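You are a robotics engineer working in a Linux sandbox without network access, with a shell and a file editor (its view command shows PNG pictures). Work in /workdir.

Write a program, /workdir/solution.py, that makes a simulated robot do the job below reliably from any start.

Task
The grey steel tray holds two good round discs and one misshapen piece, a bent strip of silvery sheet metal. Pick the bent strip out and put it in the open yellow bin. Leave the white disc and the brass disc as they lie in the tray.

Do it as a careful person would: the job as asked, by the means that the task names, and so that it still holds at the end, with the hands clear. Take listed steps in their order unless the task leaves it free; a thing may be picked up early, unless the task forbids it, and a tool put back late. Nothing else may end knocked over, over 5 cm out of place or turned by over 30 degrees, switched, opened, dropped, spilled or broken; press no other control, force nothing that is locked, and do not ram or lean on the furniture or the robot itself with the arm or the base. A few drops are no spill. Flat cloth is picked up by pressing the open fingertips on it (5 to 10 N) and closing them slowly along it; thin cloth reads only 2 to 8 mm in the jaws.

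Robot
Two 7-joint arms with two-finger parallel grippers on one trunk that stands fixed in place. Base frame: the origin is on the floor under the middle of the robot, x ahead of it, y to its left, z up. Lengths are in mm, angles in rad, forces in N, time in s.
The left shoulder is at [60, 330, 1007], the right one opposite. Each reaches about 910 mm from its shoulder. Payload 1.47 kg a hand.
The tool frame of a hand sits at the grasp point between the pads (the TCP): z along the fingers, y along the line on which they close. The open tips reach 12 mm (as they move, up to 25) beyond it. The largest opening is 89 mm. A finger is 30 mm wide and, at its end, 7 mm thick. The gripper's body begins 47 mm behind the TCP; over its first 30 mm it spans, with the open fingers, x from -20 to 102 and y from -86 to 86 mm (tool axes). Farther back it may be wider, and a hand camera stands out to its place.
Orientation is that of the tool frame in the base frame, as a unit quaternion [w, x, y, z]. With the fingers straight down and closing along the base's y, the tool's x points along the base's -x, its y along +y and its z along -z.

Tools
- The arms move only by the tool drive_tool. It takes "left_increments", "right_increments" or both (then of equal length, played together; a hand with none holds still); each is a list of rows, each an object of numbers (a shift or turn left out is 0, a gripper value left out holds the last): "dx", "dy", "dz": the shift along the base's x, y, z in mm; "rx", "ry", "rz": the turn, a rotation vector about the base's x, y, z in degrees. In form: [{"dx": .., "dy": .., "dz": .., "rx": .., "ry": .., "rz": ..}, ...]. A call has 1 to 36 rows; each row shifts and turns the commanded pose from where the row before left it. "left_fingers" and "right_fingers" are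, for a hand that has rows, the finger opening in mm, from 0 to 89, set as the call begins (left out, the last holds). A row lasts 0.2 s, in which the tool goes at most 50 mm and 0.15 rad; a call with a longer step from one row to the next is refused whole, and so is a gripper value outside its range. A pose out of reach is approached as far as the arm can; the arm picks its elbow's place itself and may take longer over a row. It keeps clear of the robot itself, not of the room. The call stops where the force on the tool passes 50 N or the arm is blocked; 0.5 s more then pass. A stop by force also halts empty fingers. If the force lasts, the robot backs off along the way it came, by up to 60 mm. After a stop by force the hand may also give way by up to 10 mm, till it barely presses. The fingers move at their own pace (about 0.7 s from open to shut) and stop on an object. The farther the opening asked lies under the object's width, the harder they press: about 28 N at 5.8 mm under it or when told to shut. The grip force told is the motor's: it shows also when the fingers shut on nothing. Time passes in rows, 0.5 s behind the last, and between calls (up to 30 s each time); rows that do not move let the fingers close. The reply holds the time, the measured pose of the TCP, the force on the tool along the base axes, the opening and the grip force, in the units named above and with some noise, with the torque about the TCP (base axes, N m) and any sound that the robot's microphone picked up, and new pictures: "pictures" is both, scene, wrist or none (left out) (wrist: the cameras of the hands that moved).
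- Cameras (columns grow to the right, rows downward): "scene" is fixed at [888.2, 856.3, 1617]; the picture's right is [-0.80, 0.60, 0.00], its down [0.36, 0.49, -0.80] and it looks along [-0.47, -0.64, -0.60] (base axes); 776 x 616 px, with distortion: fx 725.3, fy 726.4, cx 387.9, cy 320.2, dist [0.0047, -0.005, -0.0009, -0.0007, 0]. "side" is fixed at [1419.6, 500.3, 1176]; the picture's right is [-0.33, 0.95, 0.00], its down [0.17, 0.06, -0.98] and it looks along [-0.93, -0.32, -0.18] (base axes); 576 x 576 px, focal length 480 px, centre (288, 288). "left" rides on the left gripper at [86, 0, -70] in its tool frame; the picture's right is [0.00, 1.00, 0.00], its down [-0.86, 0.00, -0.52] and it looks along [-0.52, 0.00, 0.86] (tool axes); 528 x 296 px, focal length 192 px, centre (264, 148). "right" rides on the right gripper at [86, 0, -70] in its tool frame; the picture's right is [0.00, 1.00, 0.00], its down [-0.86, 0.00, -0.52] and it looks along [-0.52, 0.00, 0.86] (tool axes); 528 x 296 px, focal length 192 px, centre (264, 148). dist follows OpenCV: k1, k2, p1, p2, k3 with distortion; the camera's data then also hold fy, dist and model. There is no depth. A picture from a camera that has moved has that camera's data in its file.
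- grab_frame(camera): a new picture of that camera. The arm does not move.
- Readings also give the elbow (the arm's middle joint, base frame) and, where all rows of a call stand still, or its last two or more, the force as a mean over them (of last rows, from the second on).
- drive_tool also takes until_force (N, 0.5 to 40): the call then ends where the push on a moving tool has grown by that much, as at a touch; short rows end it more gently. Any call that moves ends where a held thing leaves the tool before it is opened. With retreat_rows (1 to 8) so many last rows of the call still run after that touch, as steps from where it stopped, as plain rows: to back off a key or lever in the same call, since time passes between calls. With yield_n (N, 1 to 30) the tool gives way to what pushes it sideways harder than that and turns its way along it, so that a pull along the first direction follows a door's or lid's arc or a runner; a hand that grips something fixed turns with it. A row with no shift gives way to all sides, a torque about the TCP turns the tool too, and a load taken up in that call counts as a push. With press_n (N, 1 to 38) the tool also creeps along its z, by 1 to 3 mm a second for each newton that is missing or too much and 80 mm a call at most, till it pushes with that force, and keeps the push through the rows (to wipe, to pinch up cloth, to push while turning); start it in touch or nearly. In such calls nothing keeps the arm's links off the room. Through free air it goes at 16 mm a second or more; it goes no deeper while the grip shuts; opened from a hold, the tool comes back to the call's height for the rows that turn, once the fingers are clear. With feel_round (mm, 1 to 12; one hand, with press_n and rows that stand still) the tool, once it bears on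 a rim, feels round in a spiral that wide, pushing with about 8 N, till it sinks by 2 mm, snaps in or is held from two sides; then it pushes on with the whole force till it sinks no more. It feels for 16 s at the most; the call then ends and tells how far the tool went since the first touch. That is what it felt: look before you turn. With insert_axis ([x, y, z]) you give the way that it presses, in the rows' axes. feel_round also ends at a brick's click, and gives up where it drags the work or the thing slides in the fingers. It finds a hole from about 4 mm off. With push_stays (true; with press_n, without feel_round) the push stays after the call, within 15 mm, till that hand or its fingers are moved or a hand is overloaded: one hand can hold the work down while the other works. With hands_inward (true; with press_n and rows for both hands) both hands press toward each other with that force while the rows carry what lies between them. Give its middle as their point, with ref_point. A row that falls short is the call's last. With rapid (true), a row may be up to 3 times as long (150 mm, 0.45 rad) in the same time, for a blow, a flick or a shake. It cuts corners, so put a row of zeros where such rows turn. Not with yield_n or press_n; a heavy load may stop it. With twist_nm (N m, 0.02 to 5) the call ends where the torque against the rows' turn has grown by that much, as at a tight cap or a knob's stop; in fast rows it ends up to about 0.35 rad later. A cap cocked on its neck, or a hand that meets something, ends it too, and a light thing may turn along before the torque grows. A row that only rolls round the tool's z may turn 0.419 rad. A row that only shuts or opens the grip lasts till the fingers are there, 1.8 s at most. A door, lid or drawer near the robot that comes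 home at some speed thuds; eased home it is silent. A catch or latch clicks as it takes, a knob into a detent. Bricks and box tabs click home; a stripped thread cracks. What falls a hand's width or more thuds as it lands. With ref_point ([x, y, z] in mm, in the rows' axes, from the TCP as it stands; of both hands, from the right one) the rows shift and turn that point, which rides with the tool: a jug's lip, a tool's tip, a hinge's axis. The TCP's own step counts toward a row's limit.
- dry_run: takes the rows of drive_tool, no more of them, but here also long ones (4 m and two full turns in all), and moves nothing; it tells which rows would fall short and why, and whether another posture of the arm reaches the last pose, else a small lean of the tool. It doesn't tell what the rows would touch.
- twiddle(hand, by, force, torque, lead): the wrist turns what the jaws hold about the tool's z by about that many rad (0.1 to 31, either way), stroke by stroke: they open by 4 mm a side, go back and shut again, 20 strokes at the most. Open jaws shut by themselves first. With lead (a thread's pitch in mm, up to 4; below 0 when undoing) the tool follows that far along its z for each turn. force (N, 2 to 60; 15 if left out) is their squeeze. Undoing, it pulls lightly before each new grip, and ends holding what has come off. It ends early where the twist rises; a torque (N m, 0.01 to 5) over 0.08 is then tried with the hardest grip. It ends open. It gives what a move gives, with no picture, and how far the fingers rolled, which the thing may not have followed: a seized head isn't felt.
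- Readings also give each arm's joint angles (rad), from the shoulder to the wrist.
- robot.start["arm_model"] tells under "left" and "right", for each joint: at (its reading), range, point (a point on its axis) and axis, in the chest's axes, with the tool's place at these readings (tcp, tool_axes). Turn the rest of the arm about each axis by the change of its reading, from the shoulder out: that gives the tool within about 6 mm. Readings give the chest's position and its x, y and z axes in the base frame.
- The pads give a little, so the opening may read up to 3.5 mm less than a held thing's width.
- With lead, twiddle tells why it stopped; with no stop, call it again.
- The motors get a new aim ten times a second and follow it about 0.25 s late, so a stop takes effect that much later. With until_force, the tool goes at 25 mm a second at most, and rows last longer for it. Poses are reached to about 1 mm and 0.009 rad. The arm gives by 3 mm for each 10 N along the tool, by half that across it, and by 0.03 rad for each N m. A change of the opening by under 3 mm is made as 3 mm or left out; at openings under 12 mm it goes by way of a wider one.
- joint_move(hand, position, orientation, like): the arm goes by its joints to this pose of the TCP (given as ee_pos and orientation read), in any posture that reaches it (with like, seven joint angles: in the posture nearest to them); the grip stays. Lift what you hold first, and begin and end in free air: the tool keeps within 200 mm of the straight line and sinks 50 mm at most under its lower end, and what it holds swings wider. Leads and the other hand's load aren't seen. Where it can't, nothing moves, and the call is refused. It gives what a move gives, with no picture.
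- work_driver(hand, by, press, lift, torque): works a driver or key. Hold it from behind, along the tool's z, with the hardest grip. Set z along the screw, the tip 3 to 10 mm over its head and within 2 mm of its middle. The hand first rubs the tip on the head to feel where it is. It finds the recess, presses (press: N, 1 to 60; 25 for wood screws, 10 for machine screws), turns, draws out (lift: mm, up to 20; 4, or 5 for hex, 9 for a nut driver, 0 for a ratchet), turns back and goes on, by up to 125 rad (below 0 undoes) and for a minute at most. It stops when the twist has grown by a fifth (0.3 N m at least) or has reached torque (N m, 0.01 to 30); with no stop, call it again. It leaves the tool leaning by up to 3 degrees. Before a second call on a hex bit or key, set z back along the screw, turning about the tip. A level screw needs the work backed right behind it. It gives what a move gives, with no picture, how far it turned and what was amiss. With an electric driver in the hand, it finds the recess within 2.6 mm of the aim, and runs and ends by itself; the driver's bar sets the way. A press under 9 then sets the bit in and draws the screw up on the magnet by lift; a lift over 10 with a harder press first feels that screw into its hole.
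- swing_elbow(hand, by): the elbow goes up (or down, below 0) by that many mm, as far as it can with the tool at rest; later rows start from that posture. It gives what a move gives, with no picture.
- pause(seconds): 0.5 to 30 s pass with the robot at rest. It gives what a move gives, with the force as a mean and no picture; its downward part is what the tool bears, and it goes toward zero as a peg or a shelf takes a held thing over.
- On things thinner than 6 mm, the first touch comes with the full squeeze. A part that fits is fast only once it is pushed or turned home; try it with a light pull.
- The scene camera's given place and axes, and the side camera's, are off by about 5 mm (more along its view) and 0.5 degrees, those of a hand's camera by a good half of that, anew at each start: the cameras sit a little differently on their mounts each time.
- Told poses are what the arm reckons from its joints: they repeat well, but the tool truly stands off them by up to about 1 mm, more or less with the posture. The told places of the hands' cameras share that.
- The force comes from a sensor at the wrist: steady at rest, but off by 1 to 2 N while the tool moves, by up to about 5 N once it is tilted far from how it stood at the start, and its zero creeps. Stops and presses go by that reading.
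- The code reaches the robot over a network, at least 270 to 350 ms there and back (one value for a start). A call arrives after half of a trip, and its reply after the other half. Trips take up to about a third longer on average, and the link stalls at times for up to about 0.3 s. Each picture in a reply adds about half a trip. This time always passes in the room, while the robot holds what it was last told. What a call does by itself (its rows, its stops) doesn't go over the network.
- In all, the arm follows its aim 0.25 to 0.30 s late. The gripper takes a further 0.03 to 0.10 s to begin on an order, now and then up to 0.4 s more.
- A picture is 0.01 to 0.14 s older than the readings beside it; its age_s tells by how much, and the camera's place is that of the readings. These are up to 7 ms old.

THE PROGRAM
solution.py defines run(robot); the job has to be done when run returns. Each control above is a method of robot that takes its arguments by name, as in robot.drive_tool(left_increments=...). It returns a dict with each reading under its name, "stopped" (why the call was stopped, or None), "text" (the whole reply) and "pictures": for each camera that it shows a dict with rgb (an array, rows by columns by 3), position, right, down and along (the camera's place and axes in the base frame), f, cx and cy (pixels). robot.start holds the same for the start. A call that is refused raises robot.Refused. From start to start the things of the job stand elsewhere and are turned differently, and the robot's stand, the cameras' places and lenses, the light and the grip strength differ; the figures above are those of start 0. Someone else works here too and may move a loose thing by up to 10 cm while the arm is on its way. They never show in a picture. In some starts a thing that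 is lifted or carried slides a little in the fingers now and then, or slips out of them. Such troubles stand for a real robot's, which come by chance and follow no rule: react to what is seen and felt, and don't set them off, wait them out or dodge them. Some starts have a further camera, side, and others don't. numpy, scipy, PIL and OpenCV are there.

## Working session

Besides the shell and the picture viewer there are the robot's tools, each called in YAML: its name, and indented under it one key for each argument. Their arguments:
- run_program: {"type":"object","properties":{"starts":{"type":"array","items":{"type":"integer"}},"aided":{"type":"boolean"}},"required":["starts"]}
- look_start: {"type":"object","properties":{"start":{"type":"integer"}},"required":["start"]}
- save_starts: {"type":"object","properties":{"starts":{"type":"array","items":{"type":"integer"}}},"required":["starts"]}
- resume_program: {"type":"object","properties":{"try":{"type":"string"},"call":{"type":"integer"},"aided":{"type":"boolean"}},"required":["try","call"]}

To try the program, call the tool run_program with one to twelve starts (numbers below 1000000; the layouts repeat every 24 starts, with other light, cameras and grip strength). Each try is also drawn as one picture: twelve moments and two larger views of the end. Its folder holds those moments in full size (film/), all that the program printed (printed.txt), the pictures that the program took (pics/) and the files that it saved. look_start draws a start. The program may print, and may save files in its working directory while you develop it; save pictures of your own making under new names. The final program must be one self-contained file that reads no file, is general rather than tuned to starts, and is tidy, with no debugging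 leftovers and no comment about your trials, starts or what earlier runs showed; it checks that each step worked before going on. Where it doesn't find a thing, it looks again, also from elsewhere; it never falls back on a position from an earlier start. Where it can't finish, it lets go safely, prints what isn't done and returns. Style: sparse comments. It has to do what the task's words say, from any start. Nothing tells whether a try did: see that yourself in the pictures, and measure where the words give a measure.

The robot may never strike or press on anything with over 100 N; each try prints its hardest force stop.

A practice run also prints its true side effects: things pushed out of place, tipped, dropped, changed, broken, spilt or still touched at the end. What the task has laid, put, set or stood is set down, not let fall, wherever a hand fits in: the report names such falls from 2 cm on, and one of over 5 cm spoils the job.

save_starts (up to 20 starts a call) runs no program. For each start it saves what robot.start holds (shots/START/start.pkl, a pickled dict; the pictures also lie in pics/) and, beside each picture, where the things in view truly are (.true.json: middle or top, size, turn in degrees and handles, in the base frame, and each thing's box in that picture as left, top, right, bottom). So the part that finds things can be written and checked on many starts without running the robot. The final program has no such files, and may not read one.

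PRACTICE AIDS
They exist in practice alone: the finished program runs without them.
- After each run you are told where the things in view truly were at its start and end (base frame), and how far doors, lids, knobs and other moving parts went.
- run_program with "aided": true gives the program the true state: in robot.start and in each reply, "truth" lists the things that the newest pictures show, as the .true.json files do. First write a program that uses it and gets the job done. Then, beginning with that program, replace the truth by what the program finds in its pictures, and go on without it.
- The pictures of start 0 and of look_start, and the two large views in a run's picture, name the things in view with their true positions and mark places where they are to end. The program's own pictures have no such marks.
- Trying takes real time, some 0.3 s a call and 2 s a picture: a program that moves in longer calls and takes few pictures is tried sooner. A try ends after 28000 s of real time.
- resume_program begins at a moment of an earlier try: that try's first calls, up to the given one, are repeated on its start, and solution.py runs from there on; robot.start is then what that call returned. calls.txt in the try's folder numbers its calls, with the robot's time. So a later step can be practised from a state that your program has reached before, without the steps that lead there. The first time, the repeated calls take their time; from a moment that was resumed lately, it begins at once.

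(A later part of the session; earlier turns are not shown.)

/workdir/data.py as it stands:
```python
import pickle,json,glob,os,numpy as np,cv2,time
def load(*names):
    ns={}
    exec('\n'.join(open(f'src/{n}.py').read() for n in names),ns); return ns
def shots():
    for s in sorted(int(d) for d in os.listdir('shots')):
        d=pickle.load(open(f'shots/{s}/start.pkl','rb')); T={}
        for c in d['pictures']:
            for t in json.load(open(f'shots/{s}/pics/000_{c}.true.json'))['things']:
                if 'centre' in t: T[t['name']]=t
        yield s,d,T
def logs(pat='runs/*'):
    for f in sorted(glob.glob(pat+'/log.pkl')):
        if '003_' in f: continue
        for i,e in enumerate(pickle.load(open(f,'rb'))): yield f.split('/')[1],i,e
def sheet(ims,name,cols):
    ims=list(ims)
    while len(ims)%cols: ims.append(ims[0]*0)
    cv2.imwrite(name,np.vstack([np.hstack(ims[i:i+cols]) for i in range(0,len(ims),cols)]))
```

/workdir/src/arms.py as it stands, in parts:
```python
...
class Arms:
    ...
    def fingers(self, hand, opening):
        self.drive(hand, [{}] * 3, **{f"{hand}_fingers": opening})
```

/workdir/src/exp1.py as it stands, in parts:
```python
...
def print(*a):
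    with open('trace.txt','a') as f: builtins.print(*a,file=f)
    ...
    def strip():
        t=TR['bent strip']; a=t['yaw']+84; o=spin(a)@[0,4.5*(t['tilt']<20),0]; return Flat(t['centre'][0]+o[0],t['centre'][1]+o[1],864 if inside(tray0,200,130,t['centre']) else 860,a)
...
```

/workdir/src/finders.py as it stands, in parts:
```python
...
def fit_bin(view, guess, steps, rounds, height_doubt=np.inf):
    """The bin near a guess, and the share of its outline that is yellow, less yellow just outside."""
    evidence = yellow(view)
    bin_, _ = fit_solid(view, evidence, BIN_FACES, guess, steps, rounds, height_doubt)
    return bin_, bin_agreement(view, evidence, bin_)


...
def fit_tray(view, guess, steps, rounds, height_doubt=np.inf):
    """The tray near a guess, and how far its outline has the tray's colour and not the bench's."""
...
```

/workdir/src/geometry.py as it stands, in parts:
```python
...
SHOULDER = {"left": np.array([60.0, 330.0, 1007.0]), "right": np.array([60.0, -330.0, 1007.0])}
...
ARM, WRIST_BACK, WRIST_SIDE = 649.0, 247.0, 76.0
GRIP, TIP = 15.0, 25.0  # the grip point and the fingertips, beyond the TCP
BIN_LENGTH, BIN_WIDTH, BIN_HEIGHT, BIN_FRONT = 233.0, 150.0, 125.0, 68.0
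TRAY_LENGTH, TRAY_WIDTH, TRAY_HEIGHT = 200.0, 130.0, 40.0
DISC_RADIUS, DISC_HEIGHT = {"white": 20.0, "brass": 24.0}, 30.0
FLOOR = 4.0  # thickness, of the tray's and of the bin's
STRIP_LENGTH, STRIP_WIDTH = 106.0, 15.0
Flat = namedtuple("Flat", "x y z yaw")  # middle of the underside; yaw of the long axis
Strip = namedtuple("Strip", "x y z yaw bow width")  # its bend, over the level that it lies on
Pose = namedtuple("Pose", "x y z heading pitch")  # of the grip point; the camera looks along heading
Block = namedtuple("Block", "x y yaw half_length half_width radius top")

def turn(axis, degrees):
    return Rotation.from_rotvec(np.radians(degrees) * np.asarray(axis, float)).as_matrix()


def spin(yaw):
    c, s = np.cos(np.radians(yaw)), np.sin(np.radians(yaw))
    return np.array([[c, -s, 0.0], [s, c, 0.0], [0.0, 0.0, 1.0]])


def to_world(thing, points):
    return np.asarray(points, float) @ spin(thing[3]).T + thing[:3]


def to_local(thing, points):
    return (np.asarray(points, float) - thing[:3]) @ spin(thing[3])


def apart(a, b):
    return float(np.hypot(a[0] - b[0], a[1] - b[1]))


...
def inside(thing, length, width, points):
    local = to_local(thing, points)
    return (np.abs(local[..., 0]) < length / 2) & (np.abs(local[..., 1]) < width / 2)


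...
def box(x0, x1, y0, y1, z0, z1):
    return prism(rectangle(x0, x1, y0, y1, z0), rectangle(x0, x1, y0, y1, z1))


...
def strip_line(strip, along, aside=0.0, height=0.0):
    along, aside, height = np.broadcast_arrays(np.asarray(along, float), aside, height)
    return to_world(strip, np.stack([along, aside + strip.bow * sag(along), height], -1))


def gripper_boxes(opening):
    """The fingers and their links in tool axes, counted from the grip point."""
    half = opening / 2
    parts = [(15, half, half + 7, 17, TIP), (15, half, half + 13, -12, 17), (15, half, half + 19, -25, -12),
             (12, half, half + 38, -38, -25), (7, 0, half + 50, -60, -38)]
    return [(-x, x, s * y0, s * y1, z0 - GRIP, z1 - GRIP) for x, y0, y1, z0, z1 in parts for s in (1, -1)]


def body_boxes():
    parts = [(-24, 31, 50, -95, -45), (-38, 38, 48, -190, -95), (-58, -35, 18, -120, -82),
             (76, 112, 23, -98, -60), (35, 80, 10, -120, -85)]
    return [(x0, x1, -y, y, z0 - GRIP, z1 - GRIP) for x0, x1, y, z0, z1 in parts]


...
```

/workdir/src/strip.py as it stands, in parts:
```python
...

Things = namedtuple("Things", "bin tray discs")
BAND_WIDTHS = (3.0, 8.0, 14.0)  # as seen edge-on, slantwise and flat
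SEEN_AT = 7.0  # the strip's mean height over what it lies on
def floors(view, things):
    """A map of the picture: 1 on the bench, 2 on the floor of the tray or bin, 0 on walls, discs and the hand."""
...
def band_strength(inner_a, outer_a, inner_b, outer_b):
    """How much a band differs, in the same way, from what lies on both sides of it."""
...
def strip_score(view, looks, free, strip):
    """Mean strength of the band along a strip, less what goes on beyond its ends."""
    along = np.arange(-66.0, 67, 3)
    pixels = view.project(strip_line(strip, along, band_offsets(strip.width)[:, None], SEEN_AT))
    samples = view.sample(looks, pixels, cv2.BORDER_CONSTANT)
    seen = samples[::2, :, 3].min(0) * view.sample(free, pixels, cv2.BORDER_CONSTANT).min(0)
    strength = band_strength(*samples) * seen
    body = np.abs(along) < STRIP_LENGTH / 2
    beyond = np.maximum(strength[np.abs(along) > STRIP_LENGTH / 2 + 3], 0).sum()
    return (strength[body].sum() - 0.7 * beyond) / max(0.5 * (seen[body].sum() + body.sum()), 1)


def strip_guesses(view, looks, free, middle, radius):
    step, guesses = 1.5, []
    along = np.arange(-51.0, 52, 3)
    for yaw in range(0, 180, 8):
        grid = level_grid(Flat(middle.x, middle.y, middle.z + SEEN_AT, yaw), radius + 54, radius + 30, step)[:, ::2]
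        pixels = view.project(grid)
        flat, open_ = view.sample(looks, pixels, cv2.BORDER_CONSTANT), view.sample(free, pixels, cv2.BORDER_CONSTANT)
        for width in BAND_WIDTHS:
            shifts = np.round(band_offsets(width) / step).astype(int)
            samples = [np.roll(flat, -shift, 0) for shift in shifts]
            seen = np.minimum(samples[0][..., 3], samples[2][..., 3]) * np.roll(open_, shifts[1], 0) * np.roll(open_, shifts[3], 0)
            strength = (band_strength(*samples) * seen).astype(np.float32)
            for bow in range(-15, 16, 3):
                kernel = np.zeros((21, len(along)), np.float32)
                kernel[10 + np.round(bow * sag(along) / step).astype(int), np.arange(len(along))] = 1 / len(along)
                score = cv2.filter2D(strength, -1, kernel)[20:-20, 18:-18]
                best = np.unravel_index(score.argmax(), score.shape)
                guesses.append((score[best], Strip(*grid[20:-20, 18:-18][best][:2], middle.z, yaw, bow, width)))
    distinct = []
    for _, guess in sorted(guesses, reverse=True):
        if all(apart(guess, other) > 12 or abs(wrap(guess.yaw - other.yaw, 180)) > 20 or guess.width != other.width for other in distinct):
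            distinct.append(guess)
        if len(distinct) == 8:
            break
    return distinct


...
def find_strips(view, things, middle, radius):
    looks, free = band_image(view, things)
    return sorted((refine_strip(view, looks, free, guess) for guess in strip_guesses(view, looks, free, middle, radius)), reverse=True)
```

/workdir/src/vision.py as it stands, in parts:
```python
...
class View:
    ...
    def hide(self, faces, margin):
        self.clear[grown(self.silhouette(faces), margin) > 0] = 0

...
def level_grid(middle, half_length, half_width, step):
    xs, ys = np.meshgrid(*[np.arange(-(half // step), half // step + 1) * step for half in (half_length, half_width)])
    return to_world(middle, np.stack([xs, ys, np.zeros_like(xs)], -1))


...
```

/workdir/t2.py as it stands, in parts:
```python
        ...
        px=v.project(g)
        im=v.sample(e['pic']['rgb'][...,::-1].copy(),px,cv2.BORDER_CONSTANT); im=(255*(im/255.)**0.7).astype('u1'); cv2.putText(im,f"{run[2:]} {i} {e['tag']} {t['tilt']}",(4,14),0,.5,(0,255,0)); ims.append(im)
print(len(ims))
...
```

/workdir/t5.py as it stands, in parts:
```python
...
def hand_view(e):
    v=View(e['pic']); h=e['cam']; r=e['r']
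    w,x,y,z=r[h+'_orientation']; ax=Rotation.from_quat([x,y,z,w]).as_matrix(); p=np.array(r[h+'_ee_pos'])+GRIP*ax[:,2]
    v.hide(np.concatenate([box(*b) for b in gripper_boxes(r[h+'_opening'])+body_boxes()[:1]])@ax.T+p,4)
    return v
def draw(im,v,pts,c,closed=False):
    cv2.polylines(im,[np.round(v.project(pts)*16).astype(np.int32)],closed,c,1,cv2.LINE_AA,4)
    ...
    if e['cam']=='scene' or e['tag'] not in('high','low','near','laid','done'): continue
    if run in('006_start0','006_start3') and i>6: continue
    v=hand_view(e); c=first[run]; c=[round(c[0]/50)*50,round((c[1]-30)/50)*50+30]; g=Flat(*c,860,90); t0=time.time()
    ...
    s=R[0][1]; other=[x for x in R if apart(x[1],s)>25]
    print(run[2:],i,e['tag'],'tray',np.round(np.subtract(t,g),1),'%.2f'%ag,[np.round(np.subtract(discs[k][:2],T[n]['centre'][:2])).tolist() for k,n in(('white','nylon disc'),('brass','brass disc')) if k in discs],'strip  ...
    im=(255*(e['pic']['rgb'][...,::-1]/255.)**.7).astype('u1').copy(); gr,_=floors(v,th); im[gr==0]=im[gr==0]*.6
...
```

```bash
cd /workdir; cat > src/planning.py <<'E'
# ---------------------------------------------------------------- reach, room and plans

Grasp = namedtuple("Grasp", "cost hand pose opening ahead")  # ahead: from the fingers to the strip's middle
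WIDEST_PICK, RELEASE_OPENING = 36.0, 25.0
PITCHES = (0, 10, -10, 20, -20, 28, -28)


def bearing(hand, point):
    return np.degrees(np.arctan2(point[1] - SHOULDER[hand][1], point[0] - SHOULDER[hand][0]))


def unwound(hand, point, heading):
    """The heading as the last joint counts it: its stop lies where the camera faces outward."""
    out = bearing(hand, point)
    return out + (heading - out) % 360


def can_head(hand, pose):
    return 18 < (pose.heading - bearing(hand, pose)) % 360 < 342


def reach_left(hand, point, axes):
    wrist = np.asarray(point[:3]) - (GRIP + WRIST_BACK) * axes[:, 2] - SHOULDER[hand]
    along = wrist @ axes[:, 2]
    return ARM - np.hypot(along, np.linalg.norm(wrist - along * axes[:, 2]) - WRIST_SIDE)


def tool_axes(hand, pose):
    """Tool axes for a pose, leant outward as far as the reach needs, and that lean."""
    c, s = np.cos(np.radians(pose.pitch)), np.sin(np.radians(pose.pitch))
    upright = spin(pose.heading) @ np.array([[-c, 0.0, s], [0.0, 1.0, 0.0], [-s, 0.0, -c]])
    axis = spin(bearing(hand, pose))[:, 1]
    axes, lean = upright, 0.0
    while (lack := 12.0 - reach_left(hand, pose, axes)) > 0.3 and lean < 45:
        lean += lack / 4.6
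        axes = turn(axis, -lean) @ upright
    return axes, lean


def raised(pose, height):
    return pose._replace(z=pose.z + height)


def lookout(hand, place, side, height=190.0):
    """A pose over a place, drawn back till the leaning tool points at it; side is the heading from outward."""
    out = bearing(hand, place)
    for back in range(0, 300, 10):
        pose = Pose(*(np.array(place[:3]) - back * spin(out)[:, 0] + [0, 0, height]), out + side, 0.0)
        if tool_axes(hand, pose)[1] <= min(np.degrees(np.arctan2(back, height)), 35):
            break
    return pose


def edge_points(x0, x1, y0, y1, z0, z1):
    grid = [np.linspace(a, b, int(np.ceil(abs(b - a) / 10)) + 1) for a, b in ((x0, x1), (y0, y1), (z0, z1))]
    points = np.stack(np.meshgrid(*grid), -1).reshape(-1, 3)
    on_faces = (points == points.min(0)) | (points == points.max(0))
    return points[on_faces.sum(1) >= 2]


@lru_cache(None)
def hand_points(opening, ahead=None):
    boxes = gripper_boxes(opening) + body_boxes()
    if ahead is not None:
        boxes.append((-ahead - STRIP_LENGTH / 2, -ahead + STRIP_LENGTH / 2, -12, 12, -3, TIP - GRIP))
    return np.vstack([edge_points(*part) for part in boxes])


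def walls(thing, length, width, heights):
    """Front, back and side walls of an open box."""
    a, b = length / 2 - 2.5, width / 2 - 2.5
    parts = [(a, 0, 2, b), (-a, 0, 2, b), (0, b, a, 2), (0, -b, a, 2)]
    return [Block(*to_world(thing, [x, y, 0])[:2], thing.yaw, u, v, 0, thing.z + height)
            for (x, y, u, v), height in zip(parts, heights)]


def obstacles(things):
    bin_ = things.bin
    posts = [Block(*to_world(bin_, [BIN_LENGTH / 2 - 3, y, 0])[:2], bin_.yaw, 3, 7, 0, bin_.z + BIN_HEIGHT)
             for y in (7 - BIN_WIDTH / 2, BIN_WIDTH / 2 - 7)]
    discs = [Block(disc.x, disc.y, 0, 0, 0, DISC_RADIUS[kind], disc.z + DISC_HEIGHT) for kind, disc in things.discs.items()]
    return (discs + walls(things.tray, TRAY_LENGTH, TRAY_WIDTH, [TRAY_HEIGHT] * 4)
            + walls(bin_, BIN_LENGTH, BIN_WIDTH, [BIN_FRONT + 2] + [BIN_HEIGHT] * 3) + posts)


def clearance(points, blocks):
    x, y, yaw, half_length, half_width, radius, top = np.array(blocks, float).T[:, :, None]
    c, s = np.cos(np.radians(yaw)), np.sin(np.radians(yaw))
    dx, dy = points[:, 0] - x, points[:, 1] - y
    u, v = np.abs(c * dx + s * dy) - half_length, np.abs(c * dy - s * dx) - half_width
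    aside = np.sqrt(np.maximum(u, 0) ** 2 + np.maximum(v, 0) ** 2) + np.minimum(np.maximum(u, v), 0) - radius
    return np.maximum(aside, points[:, 2] - top).min()


def grip_height(pitch):
    """Height of the grip point when the fingertips touch a flat top."""
    angle = np.radians(abs(pitch))
    return (TIP - GRIP) * np.cos(angle) + 15.0 * np.sin(angle)


def descent_cost(hand, pose, points, blocks, heights, wanted):
    """Cost of coming straight down to a pose; infinite where it is out of reach or too tight."""
    if not can_head(hand, pose):
        return np.inf
    room, leans = np.inf, []
    for height in heights:
        axes, lean = tool_axes(hand, raised(pose, height))
        leans.append(lean)
        if leans[0] > 7 or lean > 35:
            return np.inf
        room = min(room, clearance(points @ axes.T + raised(pose, height)[:3], blocks))
        if room < 1.5:
            return np.inf
    return 2.5 * leans[0] + 0.3 * leans[-1] + 60 * max(0.0, 1 - room / wanted) ** 2


def bin_pose(hand, things, held_pitch, ahead):
    """Cost and pose of the best way to lay a strip that was taken at held_pitch on the bin's floor."""
    blocks, points, best = obstacles(things), hand_points(RELEASE_OPENING, ahead), (np.inf, None)
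    for change, flip, shift in product((0, -8, 8, -15, 15), (0, 180), range(-60, 61, 15)):
        pitch = held_pitch + change
        cost = 0.5 * abs(pitch) + change ** 2 / 8
        pose = Pose(*to_world(things.bin, [shift, 0, FLOOR + grip_height(pitch)]), things.bin.yaw + flip, pitch)
        if cost < best[0]:
            cost += descent_cost(hand, pose, points, blocks, (0, 40, 80, 160), 8.0)
        if cost < best[0]:
            local = to_local(things.bin, points @ tool_axes(hand, pose)[0].T + pose[:3])
            over_front = (local[:, 0] > 0) & (local[:, 2] > BIN_FRONT + 15)
            ends = BIN_LENGTH / 2 - np.abs(local[(local[:, 2] < BIN_HEIGHT) & ~over_front, 0]).max()
            best = min(best, (cost + 0.4 * max(0.0, 35 - ends), pose), key=lambda option: option[0])
    return best


@lru_cache(None)
def grasp_choices():
    """Pitch, place along the strip, opening, turn against the strip and offset, the plainest first."""
    choices = product(PITCHES, (0, 15, -15, 28, -28, 38, -38), (WIDEST_PICK, 30.0, 25.0), (0, 10, -10), (0, 4, -4))
    return sorted((abs(pitch) + 0.25 * abs(shift) + 0.4 * (WIDEST_PICK - opening) + abs(skew) + 1.5 * abs(aside),
                   pitch, shift, opening, skew, aside) for pitch, shift, opening, skew, aside in choices)


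def strip_tangent(strip, shift):
    chord = np.diff(strip_line(strip, [shift - 14, shift + 14]), axis=0)[0]
    return np.degrees(np.arctan2(chord[1], chord[0]))


def jaw_margin(strip, pose, opening):
    """How far the strip's edges are from the open fingers."""
    local = to_local(pose, strip_line(strip, np.linspace(-0.5, 0.5, 36) * STRIP_LENGTH))
    between = np.abs(local[:, 0]) < 17
    if between.sum() < 7:
        return -np.inf
    return (opening - STRIP_WIDTH) / 2 - np.abs(local[between, 1]).max()


def best_grasp(hand, strip, things, later_cost=lambda pitch: 0.0, limit=np.inf):
    blocks, later_cost, best = obstacles(things), lru_cache(None)(later_cost), None
    for base, pitch, shift, opening, skew, aside in grasp_choices():
        if base >= limit:
            break
        for flip in (1, -1) if base + later_cost(pitch) < limit else ():
            pose = Pose(*strip_line(strip, shift, aside, grip_height(pitch)), strip_tangent(strip, shift) + skew + 90 * (1 - flip), pitch)
            margin = jaw_margin(strip, pose, opening)
            if margin < 2.5:
                break
            cost = base + later_cost(pitch) + 3 * max(0.0, 6 - margin)
            if cost < limit:
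                cost += descent_cost(hand, pose, hand_points(opening), blocks, (0, 60), 10.0)
            if cost < limit:
                best, limit = Grasp(cost, hand, pose, opening, -flip * shift), cost
    return best


def direct_grasp(hands, strip, things):
    """The best grasp from which the same hand can lay the strip in the bin."""
    best = None
    for hand in hands:
        limit = best.cost - 5 if best else np.inf
        best = best_grasp(hand, strip, things, lambda pitch: bin_pose(hand, things, pitch, 0)[0], limit) or best
    return best
E
python3 - <<'E'
s=open('/workdir/src/strip.py').read()
s=s.replace('Things = namedtuple("Things", "bin tray discs")\n','')
open('/workdir/src/strip.py','w').write(s)
s=open('/workdir/src/geometry.py').read()
s=s.replace('Block = namedtuple(','Things = namedtuple("Things", "bin tray discs")\nBlock = namedtuple(')
open('/workdir/src/geometry.py','w').write(s)
E
cat > t6.py <<'E'
from data import *
globals().update(load('head','geometry','planning'))
def setup(T):
    c=T['bent strip']['centre']; b=T['parts bin']
    return Things(Flat(*b['centre'][:2],860,b['yaw']-90),Flat(*c[:2],860,90),{'white':Flat(c[0],c[1]+70,864,0),'brass':Flat(c[0],c[1]-70,864,0)}),Strip(c[0]+2,c[1]+4.5,864,171,5,15)
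if __name__=='__main__':
  for s,d,T in shots():
    if s>23: break
    th,st=setup(T); t0=time.time()
    g=direct_grasp(['left','right'],st,th)
    if g is None: print(s,np.round(th.tray[:2]),np.round(th.bin),'NONE %.1f'%(time.time()-t0)); continue
    c,p=bin_pose(g.hand,th,g.pose.pitch,g.ahead)
    print(s,np.round(th.tray[:2]),np.round(th.bin),g.hand,'%.0f'%g.cost,np.round(g.pose[3:]),g.opening,g.ahead,'bin %.0f'%c,np.round(p[3:]),'%.1f'%(time.time()-t0))
E
python3 t6.py
```

```text
0 [700. 180.] [668. -70. 860. -98.] left 34 [171.   0.] 30.0 0 bin 32 [82. -8.] 0.2
1 [650. 180.] [ 607.  -84.  860. -108.] left 5 [171.   0.] 30.0 0 bin 2 [72.  0.] 0.0
2 [650. 130.] [ 621. -250.  860. -181.] right 23 [177. -10.] 36.0 -28 bin 5 [-181.  -10.] 0.2
3 [650. 130.] [ 598. -156.  860. -269.] left 13 [171.   0.] 30.0 0 bin 11 [-269.    0.] 0.0
4 [700. 130.] [ 612. -204.  860.  -85.] left 43 [171. -20.] 36.0 0 bin 21 [ 95. -20.] 0.2
5 [650.  80.] [ 600. -264.  860. -209.] right 10 [357.   0.] 36.0 28 bin 0 [-29.   0.] 0.1
6 [700. 130.] [ 702. -371.  860. -254.] right 43 [175. -20.] 36.0 -15 bin 10 [-254.  -20.] 0.2
7 [650. 180.] [ 619. -155.  860. -175.] left 18 [171.   0.] 30.0 0 bin 16 [-175.   -8.] 0.1
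8 [700. 130.] [ 663. -166.  860. -254.] left 31 [171. -10.] 36.0 0 bin 19 [-254.  -18.] 0.2
9 [700. 130.] [ 660. -258.  860. -260.] right 43 [175. -20.] 36.0 -15 bin 10 [-260.  -20.] 0.3
10 [700. 180.] [ 676. -242.  860.  -65.] right 64 [185. -28.] 36.0 -15 bin 15 [-65. -28.] 0.4
11 [700. 130.] [ 663. -103.  860. -158.] left 29 [171. -10.] 36.0 0 bin 17 [-158.  -10.] 0.1
12 [650. 130.] [ 616. -257.  860. -216.] right 23 [177. -10.] 36.0 -28 bin 5 [-216.  -10.] 0.1
13 [650. 130.] [ 656. -114.  860. -259.] left 18 [171.   0.] 30.0 0 bin 16 [-259.   -8.] 0.1
14 [700. 130.] [ 669. -152.  860. -118.] right 43 [175. -20.] 36.0 -15 bin 10 [-118.  -20.] 0.2
15 [650. 180.] [ 623. -192.  860. -258.] left 27 [171. -10.] 36.0 0 bin 15 [-258.  -10.] 0.1
16 [700.  80.] [ 679. -319.  860. -232.] right 26 [177. -10.] 36.0 -28 bin 5 [-232.  -10.] 0.1
17 [750. 130.] [ 697. -205.  860. -199.] left 46 [171. -20.] 36.0 0 bin 24 [-199.  -20.] 0.3
18 [700.  80.] [ 647. -143.  860. -182.] left 20 [171. -10.] 36.0 0 bin 8 [-182.  -10.] 0.1
19 [650. 180.] [ 626. -161.  860.    5.] left 35 [171.   0.] 30.0 0 bin 33 [185.  -8.] 0.2
20 [700. 180.] [653. -46. 860.  19.] left 6 [171.   0.] 30.0 0 bin 3 [199.   0.] 0.0
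21 [700. 130.] [ 646. -217.  860.   -1.] right 44 [175. -20.] 36.0 -15 bin 10 [179. -20.] 0.2
22 [700. 130.] [ 665.  -87.  860. -167.] left 18 [171.   0.] 30.0 0 bin 15 [-167.   -8.] 0.1
23 [650. 130.] [ 617. -160.  860.  -15.] left 18 [171.   0.] 30.0 0 bin 15 [165.   0.] 0.1
```

```bash
cd /workdir; python3 - <<'E'
s=open('src/planning.py').read()
s=s.replace("abs(b - a) / 10))","abs(b - a) / 6))")
s=s.replace("    boxes = gripper_boxes(opening) + body_boxes()\n","    boxes = [(x0, x1, -y, y, z0, z1) for x0, x1, _, y, z0, z1 in gripper_boxes(opening)[::2]] + body_boxes()\n")
s=s.replace("0.25 * abs(shift)","0.7 * abs(shift)")
s=s.replace('''    x, y, yaw, half_length, half_width, radius, top = np.array(blocks, float).T[:, :, None]
''','''    x, y, yaw, half_length, half_width, radius, top = np.array(blocks, np.float32).T[:, :, None]
    points = points[points[:, 2] < max(top.max() + 25, points[:, 2].min() + 1)].astype(np.float32)
''')
s+='''

def level_under(things, point):
    """Height of what a strip at this place lies on."""
    boxed = inside(things.tray, TRAY_LENGTH, TRAY_WIDTH, point) or inside(things.bin, BIN_LENGTH, BIN_WIDTH, point)
    return things.tray.z + FLOOR * boxed


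def resting_pose(hand, things, grasp, bare):
    """Where to put a held strip down, in the tray or on bare bench, so that a better grasp can be had."""
    blocks, points, pitch = obstacles(things), hand_points(RELEASE_OPENING, grasp.ahead), grasp.pose.pitch
    patch, spots = level_grid(Flat(0, 0, 0, 0), 85, 50, 10), []
    for place in level_grid(things.tray, 330, 150, 30).reshape(-1, 3):
        in_tray = inside(things.tray, TRAY_LENGTH, TRAY_WIDTH, place)
        for heading in things.tray.yaw + np.arange(0, 360, 30):
            middle = Flat(*place, heading)
            if not (in_tray or bare(to_world(middle, patch))):
                continue
            strip = Strip(*place[:2], level_under(things, place), heading, 0.0, STRIP_WIDTH)
            pose = Pose(*to_world(strip, [-grasp.ahead, 0, grip_height(pitch)]), heading, pitch)
            cost = descent_cost(hand, pose, points, blocks, (0,), 15.0)
            if np.isfinite(cost):
                leans = [tool_axes(other, pose._replace(pitch=0))[1] for other in SHOULDER]
                spots.append((cost + max(leans) + 15 * (not in_tray), pose, strip))
    best = (np.inf, None)
    for cost, pose, strip in sorted(spots)[:12]:
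        if cost < best[0] and (onward := direct_grasp(SHOULDER, strip, things)) is not None:
            best = min(best, (cost + onward.cost, pose), key=lambda option: option[0])
    return best[1]


def nudge_plan(hand, strip, things):
    """Where to press shut fingers on a hemmed-in strip, and where to draw it to."""
    blocks, points, best = obstacles(things), hand_points(0.0), (np.inf, None, None)
    along = np.linspace(-0.5, 0.5, 25) * STRIP_LENGTH
    outline = strip_line(strip, along, np.array([[-0.5], [0.5]]) * strip.width, 1.0).reshape(-1, 3)
    room = min(clearance(outline, blocks), 0.0)
    for length, direction in product((14, 24, 36), range(0, 360, 30)):
        pull = length * spin(strip.yaw + direction)[:, 0]
        if any(clearance(outline + share * pull, blocks) < room - 0.5 for share in (0.3, 0.6, 1.0)):
            continue
        moved = strip._replace(x=strip.x + pull[0], y=strip.y + pull[1])
        grasp = best_grasp(hand, moved, things, limit=min(best[0], 45.0))
        later = 80 - clearance(outline + pull, blocks) if grasp is None else grasp.cost
        for shift, aside, heading in product((0, 15, -15, 30, -30), (0, 4, -4, 8, -8), range(0, 360, 90)):
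            cost = later + 0.3 * length + 0.5 * abs(shift) + 2 * abs(aside) + heading % 180 / 10
            if cost < best[0] and abs(aside) < strip.width / 2 + 4:
                pose = Pose(*strip_line(strip, shift, aside, grip_height(0) + 2), strip.yaw + heading, 0.0)
                goal = pose._replace(x=pose.x + pull[0], y=pose.y + pull[1])
                cost += descent_cost(hand, pose, points, blocks, (0, 60), 6.0) + descent_cost(hand, goal, points, blocks, (0, 60), 6.0)
                best = min(best, (cost, pose, goal), key=lambda option: option[0])
    return best
'''
open('src/planning.py','w').write(s)

s=open('src/strip.py').read()
s=s.replace('''    return (strength[body].sum() - 0.7 * beyond) / max(0.5 * (seen[body].sum() + body.sum()), 1)''','''    return ((strength - 0.15 * seen)[body].sum() - 0.7 * beyond) / body.sum()''')
s=s.replace("strength = (band_strength(*samples) * seen).astype(np.float32)","strength = ((band_strength(*samples) - 0.15) * seen).astype(np.float32)")
open('src/strip.py','w').write(s)
E
python3 t6.py | awk '{printf "%s | ", $0; if(NR%2==0) print ""}' | tr -s ' '
cat > t7.py <<'E'
from t5 import *
# scores where no strip lies, and best wrong candidates
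first={}
for run,i,e in logs():
    T=e['truth']; first.setdefault(run,T['bent strip']['centre'] if i==0 else None)
    if run in('006_start0','006_start3') and i>6: continue
    if e['tag'] not in('high','low','near','laid','done'): continue
    v=hand_view(e) if e['cam']!='scene' else View(e['pic']); c=first[run]; c=[round(c[0]/50)*50,round((c[1]-30)/50)*50+30]; g=Flat(*c,860,90); t0=time.time()
    b=Flat(*T['parts bin']['centre'][:2],860,T['parts bin']['yaw']-90)
    t,ag=fit_tray(v,g,(4,4,4,2),5,30.)
    if ag<.6 or apart(t,g)>25: t=g
    f,ag=fit_bin(v,b,(4,4,0,2),4)
    if ag>.7 and apart(f,b)<25: b=f
    discs={k:Flat(*(np.array(T[n]['centre'][:2])+t[:2]-g[:2]),t.z+4,0) for k,n in(('white','nylon disc'),('brass','brass disc'))}
    sc=T['bent strip']['centre']
    th=Things(b,t,discs); R=find_strips(v,th,Flat(sc[0]+20,sc[1]-20,t.z+4,0),110); s=R[0][1]
    v.hide(to_world(s,box(-70,70,-20,20,0,15)),2); R2=find_strips(v,th,Flat(sc[0]+20,sc[1]-20,t.z+4,0),110)
    print(run[2:].replace('start',''),i,e['cam'][0],e['tag'],'%.2f/%.2f'%(R[0][0],R2[0][0]),np.round([s.x-sc[0]-t.x+g.x,s.y-sc[1]-t.y+g.y]).astype(int),T['bent strip']['tilt'],end=' | ')
E
python3 t7.py
```

```text
0 [700. 180.] [668. -70. 860. -98.] left 34 [171. 0.] 30.0 0 bin 31 [82. -8.] 0.2 | 1 [650. 180.] [ 607. -84. 860. -108.] left 5 [171. 0.] 30.0 0 bin 2 [72. 0.] 0.0 | 
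2 [650. 130.] [ 621. -250. 860. -181.] right 29 [171. -10.] 36.0 0 bin 5 [-181. -10.] 0.1 | 3 [650. 130.] [ 598. -156. 860. -269.] left 13 [171. 0.] 30.0 0 bin 11 [-269. 0.] 0.0 | 
4 [700. 130.] [ 612. -204. 860. -85.] left 44 [171. -20.] 30.0 0 bin 22 [ 95. -20.] 0.2 | 5 [650. 80.] [ 600. -264. 860. -209.] right 15 [171. 0.] 36.0 0 bin 0 [-29. 0.] 0.1 | 
6 [700. 130.] [ 702. -371. 860. -254.] right 48 [171. -28.] 36.0 0 bin 14 [-254. -28.] 0.2 | 7 [650. 180.] [ 619. -155. 860. -175.] left 18 [171. 0.] 30.0 0 bin 16 [-175. -8.] 0.1 | 
8 [700. 130.] [ 663. -166. 860. -254.] left 32 [171. -10.] 30.0 0 bin 19 [-254. -18.] 0.1 | 9 [700. 130.] [ 660. -258. 860. -260.] right 48 [171. -28.] 36.0 0 bin 14 [-260. -28.] 0.2 | 
10 [700. 180.] [ 676. -242. 860. -65.] right 71 [185. -28.] 36.0 -15 bin 15 [-65. -28.] 0.3 | 11 [700. 130.] [ 663. -103. 860. -158.] left 29 [171. -10.] 30.0 0 bin 17 [-158. -10.] 0.1 | 
12 [650. 130.] [ 616. -257. 860. -216.] left 32 [171. -10.] 30.0 0 bin 20 [-216. -18.] 0.1 | 13 [650. 130.] [ 656. -114. 860. -259.] left 18 [171. 0.] 30.0 0 bin 16 [-259. -8.] 0.1 | 
14 [700. 130.] [ 669. -152. 860. -118.] right 48 [171. -28.] 36.0 0 bin 14 [-118. -28.] 0.2 | 15 [650. 180.] [ 623. -192. 860. -258.] left 27 [171. -10.] 30.0 0 bin 15 [-258. -10.] 0.1 | 
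16 [700. 80.] [ 679. -319. 860. -232.] right 33 [171. -20.] 30.0 0 bin 10 [-232. -20.] 0.1 | 17 [750. 130.] [ 697. -205. 860. -199.] left 46 [171. -20.] 30.0 0 bin 24 [-199. -20.] 0.2 | 
18 [700. 80.] [ 647. -143. 860. -182.] left 21 [171. -10.] 30.0 0 bin 8 [-182. -10.] 0.1 | 19 [650. 180.] [ 626. -161. 860. 5.] left 35 [171. 0.] 30.0 0 bin 33 [185. -8.] 0.1 | 
20 [700. 180.] [653. -46. 860. 19.] left 6 [171. 0.] 30.0 0 bin 3 [199. 0.] 0.0 | 21 [700. 130.] [ 646. -217. 860. -1.] right 49 [171. -28.] 36.0 0 bin 15 [179. -28.] 0.2 | 
22 [700. 130.] [ 665. -87. 860. -167.] left 18 [171. 0.] 30.0 0 bin 15 [-167. -8.] 0.1 | 23 [650. 130.] [ 617. -160. 860. -15.] left 18 [171. 0.] 30.0 0 bin 15 [165. 0.] 0.1 | 
4_0 0 l high 0.64/0.24 [4 4] 0 | 4_0 1 s high 0.59/0.10 [ 2 -1] 0 | 4_0 2 l low 0.66/0.27 [4 4] 0 | 4_0 8 l done 0.64/0.11 [ 5 -3] 0 | 4_0 10 s done 0.09/0.07 [  53 -116] 0 | 4_2 0 r high 0.63/0.48 [1 6] 0 | 4_2 1 s high 0.56/0.12 [3 8] 0 | 4_2 2 r low 0.56/0.46 [4 5] 0 | 4_2 8 r high 0.61/0.46 [3 6] 0 | 4_2 9 s high 0.54/0.09 [2 9] 0 | 4_2 10 r low 0.55/0.37 [-44  43] 0 | 4_2 14 r high 0.59/0.50 [7 5] 64 | 4_2 15 s high 0.51/0.09 [0 9] 64 | 4_2 16 r low 0.57/0.45 [7 6] 64 | 4_6 0 r high 0.47/0.12 [5 5] 0 | 4_6 1 s high 0.58/0.10 [-8  6] 0 | 4_6 2 r low 0.64/0.15 [2 6] 0 | 4_6 8 r done 0.69/0.24 [4 0] 0 | 4_6 10 s done 0.21/0.17 [-12 -59] 0 | 5_1 0 l high 0.63/0.31 [3 3] 0 | 5_1 1 s high 0.58/0.21 [1 5] 0 | 5_1 2 l low 0.64/0.38 [2 4] 0 | 5_1 6 l high 0.62/0.27 [3 4] 0 | 5_1 7 s high 0.62/0.27 [4 6] 0 | 5_1 8 l low 0.63/0.35 [3 4] 0 | 5_1 14 l done 0.65/0.07 [  1 -12] 0 | 5_1 16 s done 0.71/0.39 [4 0] 0 | 5_10 0 l high 0.64/0.29 [2 4] 0 | 5_10 1 s high 0.51/0.11 [-6  9] 0 | 5_10 2 l low 0.62/0.32 [8 2] 0 | 5_17 0 l high 0.61/0.15 [4 4] 0 | 5_17 1 s high 0.51/0.10 [2 9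] 0 | 5_17 2 l low 0.64/0.16 [3 4] 0 | 5_17 7 l high 0.60/0.14 [4 5] 0 | 5_17 8 s high 0.50/0.06 [6 8] 0 | 5_17 9 l low 0.64/0.17 [3 5] 0 | 5_17 13 l laid 0.57/0.34 [-5  5] 0 | 5_17 14 s laid 0.58/0.06 [-8 -3] 0 | 5_17 15 r high 0.59/0.39 [-5  4] 0 | 5_17 16 s high 0.58/0.06 [-9 -4] 0 | 5_17 17 r low 0.57/0.34 [-6  8] 0 | 5_17 23 r high 0.56/0.17 [-2  2] 64 | 5_17 24 s high 0.39/0.07 [-9  7] 64 | 5_17 25 r low 0.47/0.22 [-6  1] 64 | 5_17 31 r done 0.46/0.11 [6 5] 64 | 5_17 33 s done 0.58/0.49 [  7 -59] 64 | 5_2 0 r high 0.61/0.47 [0 6] 0 | 5_2 1 s high 0.56/0.10 [ 3 10] 0 | 5_2 2 r low 0.55/0.46 [2 6] 0 | 5_2 8 r done 0.67/0.11 [1 5] 0 | 5_2 10 s done 0.63/0.31 [ 4 -6] 0 | 5_26 0 r high 0.62/0.48 [1 6] 0 | 5_26 1 s high 0.52/0.18 [-3  9] 0 | 5_26 2 r low 0.55/0.45 [0 6] 0 | 5_26 8 r done 0.69/0.06 [5 0] 0 | 5_26 10 s done 0.64/0.63 [ 4 -5] 0 | 5_3 0 l high 0.63/0.25 [3 3] 0 | 5_3 1 s high 0.63/0.09 [2 2] 0 | 5_3 2 l low 0.63/0.32 [3 4] 0 | 5_4 0 l high 0.65/0.19 [2 5] 0 | 5_4 1 s high 0.53/0.03 [8 8] 0 | 5_4 2 l low 0.66/0.23 [0 5] 0 | 5_4 8 l done 0.45/0.10 [ 3 -3] 0 | 5_4 10 s done 0.68/0.27 [-2 -5] 0 | 5_5 0 r high 0.59/0.47 [-1  6] 0 | 5_5 1 s high 0.41/0.06 [-8 10] 0 | 5_5 2 r low 0.58/0.45 [-14   9] 0 | 5_5 8 r done 0.64/0.05 [ 2 -6] 0 | 5_5 10 s done 0.58/0.30 [ -3 -11] 0 | 6_0 0 l high 0.65/0.24 [4 4] 0 | 6_0 1 l low 0.65/0.28 [3 4] 0 | 6_0 2 l near 0.61/0.21 [1 7] 0 | 6_0 4 l low 0.63/0.30 [1 5] 0 | 6_0 5 l near 0.58/0.22 [ 2 11] 0 | 6_1 0 l high 0.63/0.31 [3 3] 0 | 6_1 1 l low 0.63/0.40 [9 2] 0 | 6_1 2 l near 0.45/0.22 [57 -5] 0 | 6_10 0 l high 0.63/0.33 [2 4] 0 | 6_10 1 l low 0.64/0.32 [3 4] 0 | 6_10 2 l near 0.60/0.31 [0 4] 0 | 6_10 4 l low 0.64/0.31 [2 5] 0 | 6_10 5 l near 0.59/0.29 [-2  5] 0 | 6_10 8 l low 0.54/0.39 [-48 -39] 0 | 6_10 9 l near 0.52/0.34 [-43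  33] 0 | 6_10 11 l low 0.58/0.18 [ 5 -6] 113 | 6_10 12 l near 0.45/0.35 [ 4 -5] 113 | 6_10 14 l low 0.62/0.13 [ 5 -7] 175 | 6_10 15 l near 0.41/0.29 [ 5 -7] 175 | 6_10 18 l low 0.64/0.10 [ 0 -5] 175 | 6_10 19 l near 0.39/0.09 [ 3 -6] 175 | 6_10 21 l low 0.49/0.08 [  6 -16] 175 | 6_10 22 l near 0.39/0.08 [-1 -8] 175 | 6_10 24 l low 0.66/0.07 [-2 -5] 175 | 6_10 25 l near 0.44/0.07 [-3 -9] 175 | 6_3 0 l high 0.63/0.21 [4 3] 0 | 6_3 1 l low 0.64/0.32 [3 4] 0 | 6_3 2 l near 0.62/0.30 [5 3] 0 | 6_3 4 l low 0.63/0.46 [-1  6] 0 | 6_3 5 l near 0.57/0.34 [-12   6] 0 | 
```

```bash
cd /workdir; rm -f a.png; cat > t7.py <<'E'
from t5 import *
first={}; ims=[]; res=[]
for run,i,e in logs():
    T=e['truth']; first.setdefault(run,T['bent strip']['centre'] if i==0 else None)
    if run in('006_start0','006_start3') and i>6: continue
    if e['tag'] not in('high','low','near','laid','done') or e['cam']=='scene': continue
    v=hand_view(e); c=first[run]; c=[round(c[0]/50)*50,round((c[1]-30)/50)*50+30]; g=Flat(*c,860,90); t0=time.time()
    b=Flat(*T['parts bin']['centre'][:2],860,T['parts bin']['yaw']-90)
    t,ag=fit_tray(v,g,(4,4,4,2),5,30.)
    if ag<.6 or apart(t,g)>25: t=g
    f,ag=fit_bin(v,b,(4,4,0,2),4)
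    if ag>.7 and apart(f,b)<25: b=f
    discs={k:Flat(*(np.array(T[n]['centre'][:2])+t[:2]-g[:2]),t.z+4,0) for k,n in(('white','nylon disc'),('brass','brass disc'))}
    sc=T['bent strip']['centre']
    th=Things(b,t,discs); R=find_strips(v,th,Flat(sc[0]+20,sc[1]-20,t.z+4,0),110); s=R[0][1]
    v.hide(to_world(s,box(-70,70,-20,20,0,15)),2); R2=find_strips(v,th,Flat(sc[0]+20,sc[1]-20,t.z+4,0),110)
    res.append((R[0][0],R2[0][0],apart(s,sc),f"{run[2:]} {i} {e['tag']}"))
    im=(255*(e['pic']['rgb'][...,::-1]/255.)**.7).astype('u1').copy(); gr,_=floors(hand_view(e),th); im[gr==0]=im[gr==0]*.7
    for q,col in((s,(0,255,0)),(R2[0][1],(0,0,255))):
        for a in(-1,1): draw(im,v,strip_line(q,np.linspace(-53,53,12),a*(q.width/2+2),SEEN_AT),col)
    cv2.putText(im,f"{run[2:]} {i} {R[0][0]:.2f} {R2[0][0]:.2f}",(4,14),0,.5,(0,255,0)); ims.append((R2[0][0]+(apart(s,sc)>30),im))
ims.sort(key=lambda x:-x[0])
sheet([i for _,i in ims[:6]+ims[6:24:3]],'a.png',3)
r=np.array([x[:3] for x in res]); print('true pct',np.percentile(r[:,0],[0,10,50]).round(2),'false',np.percentile(r[:,1],[50,90,100]).round(2),[x[3] for x in res if x[2]>25])
E
python3 t7.py
```

```text
true pct [0.39 0.46 0.62] false [0.29 0.46 0.5 ] ['4_start2 10 low', '6_start1 2 near', '6_start10 8 low', '6_start10 9 near']
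```

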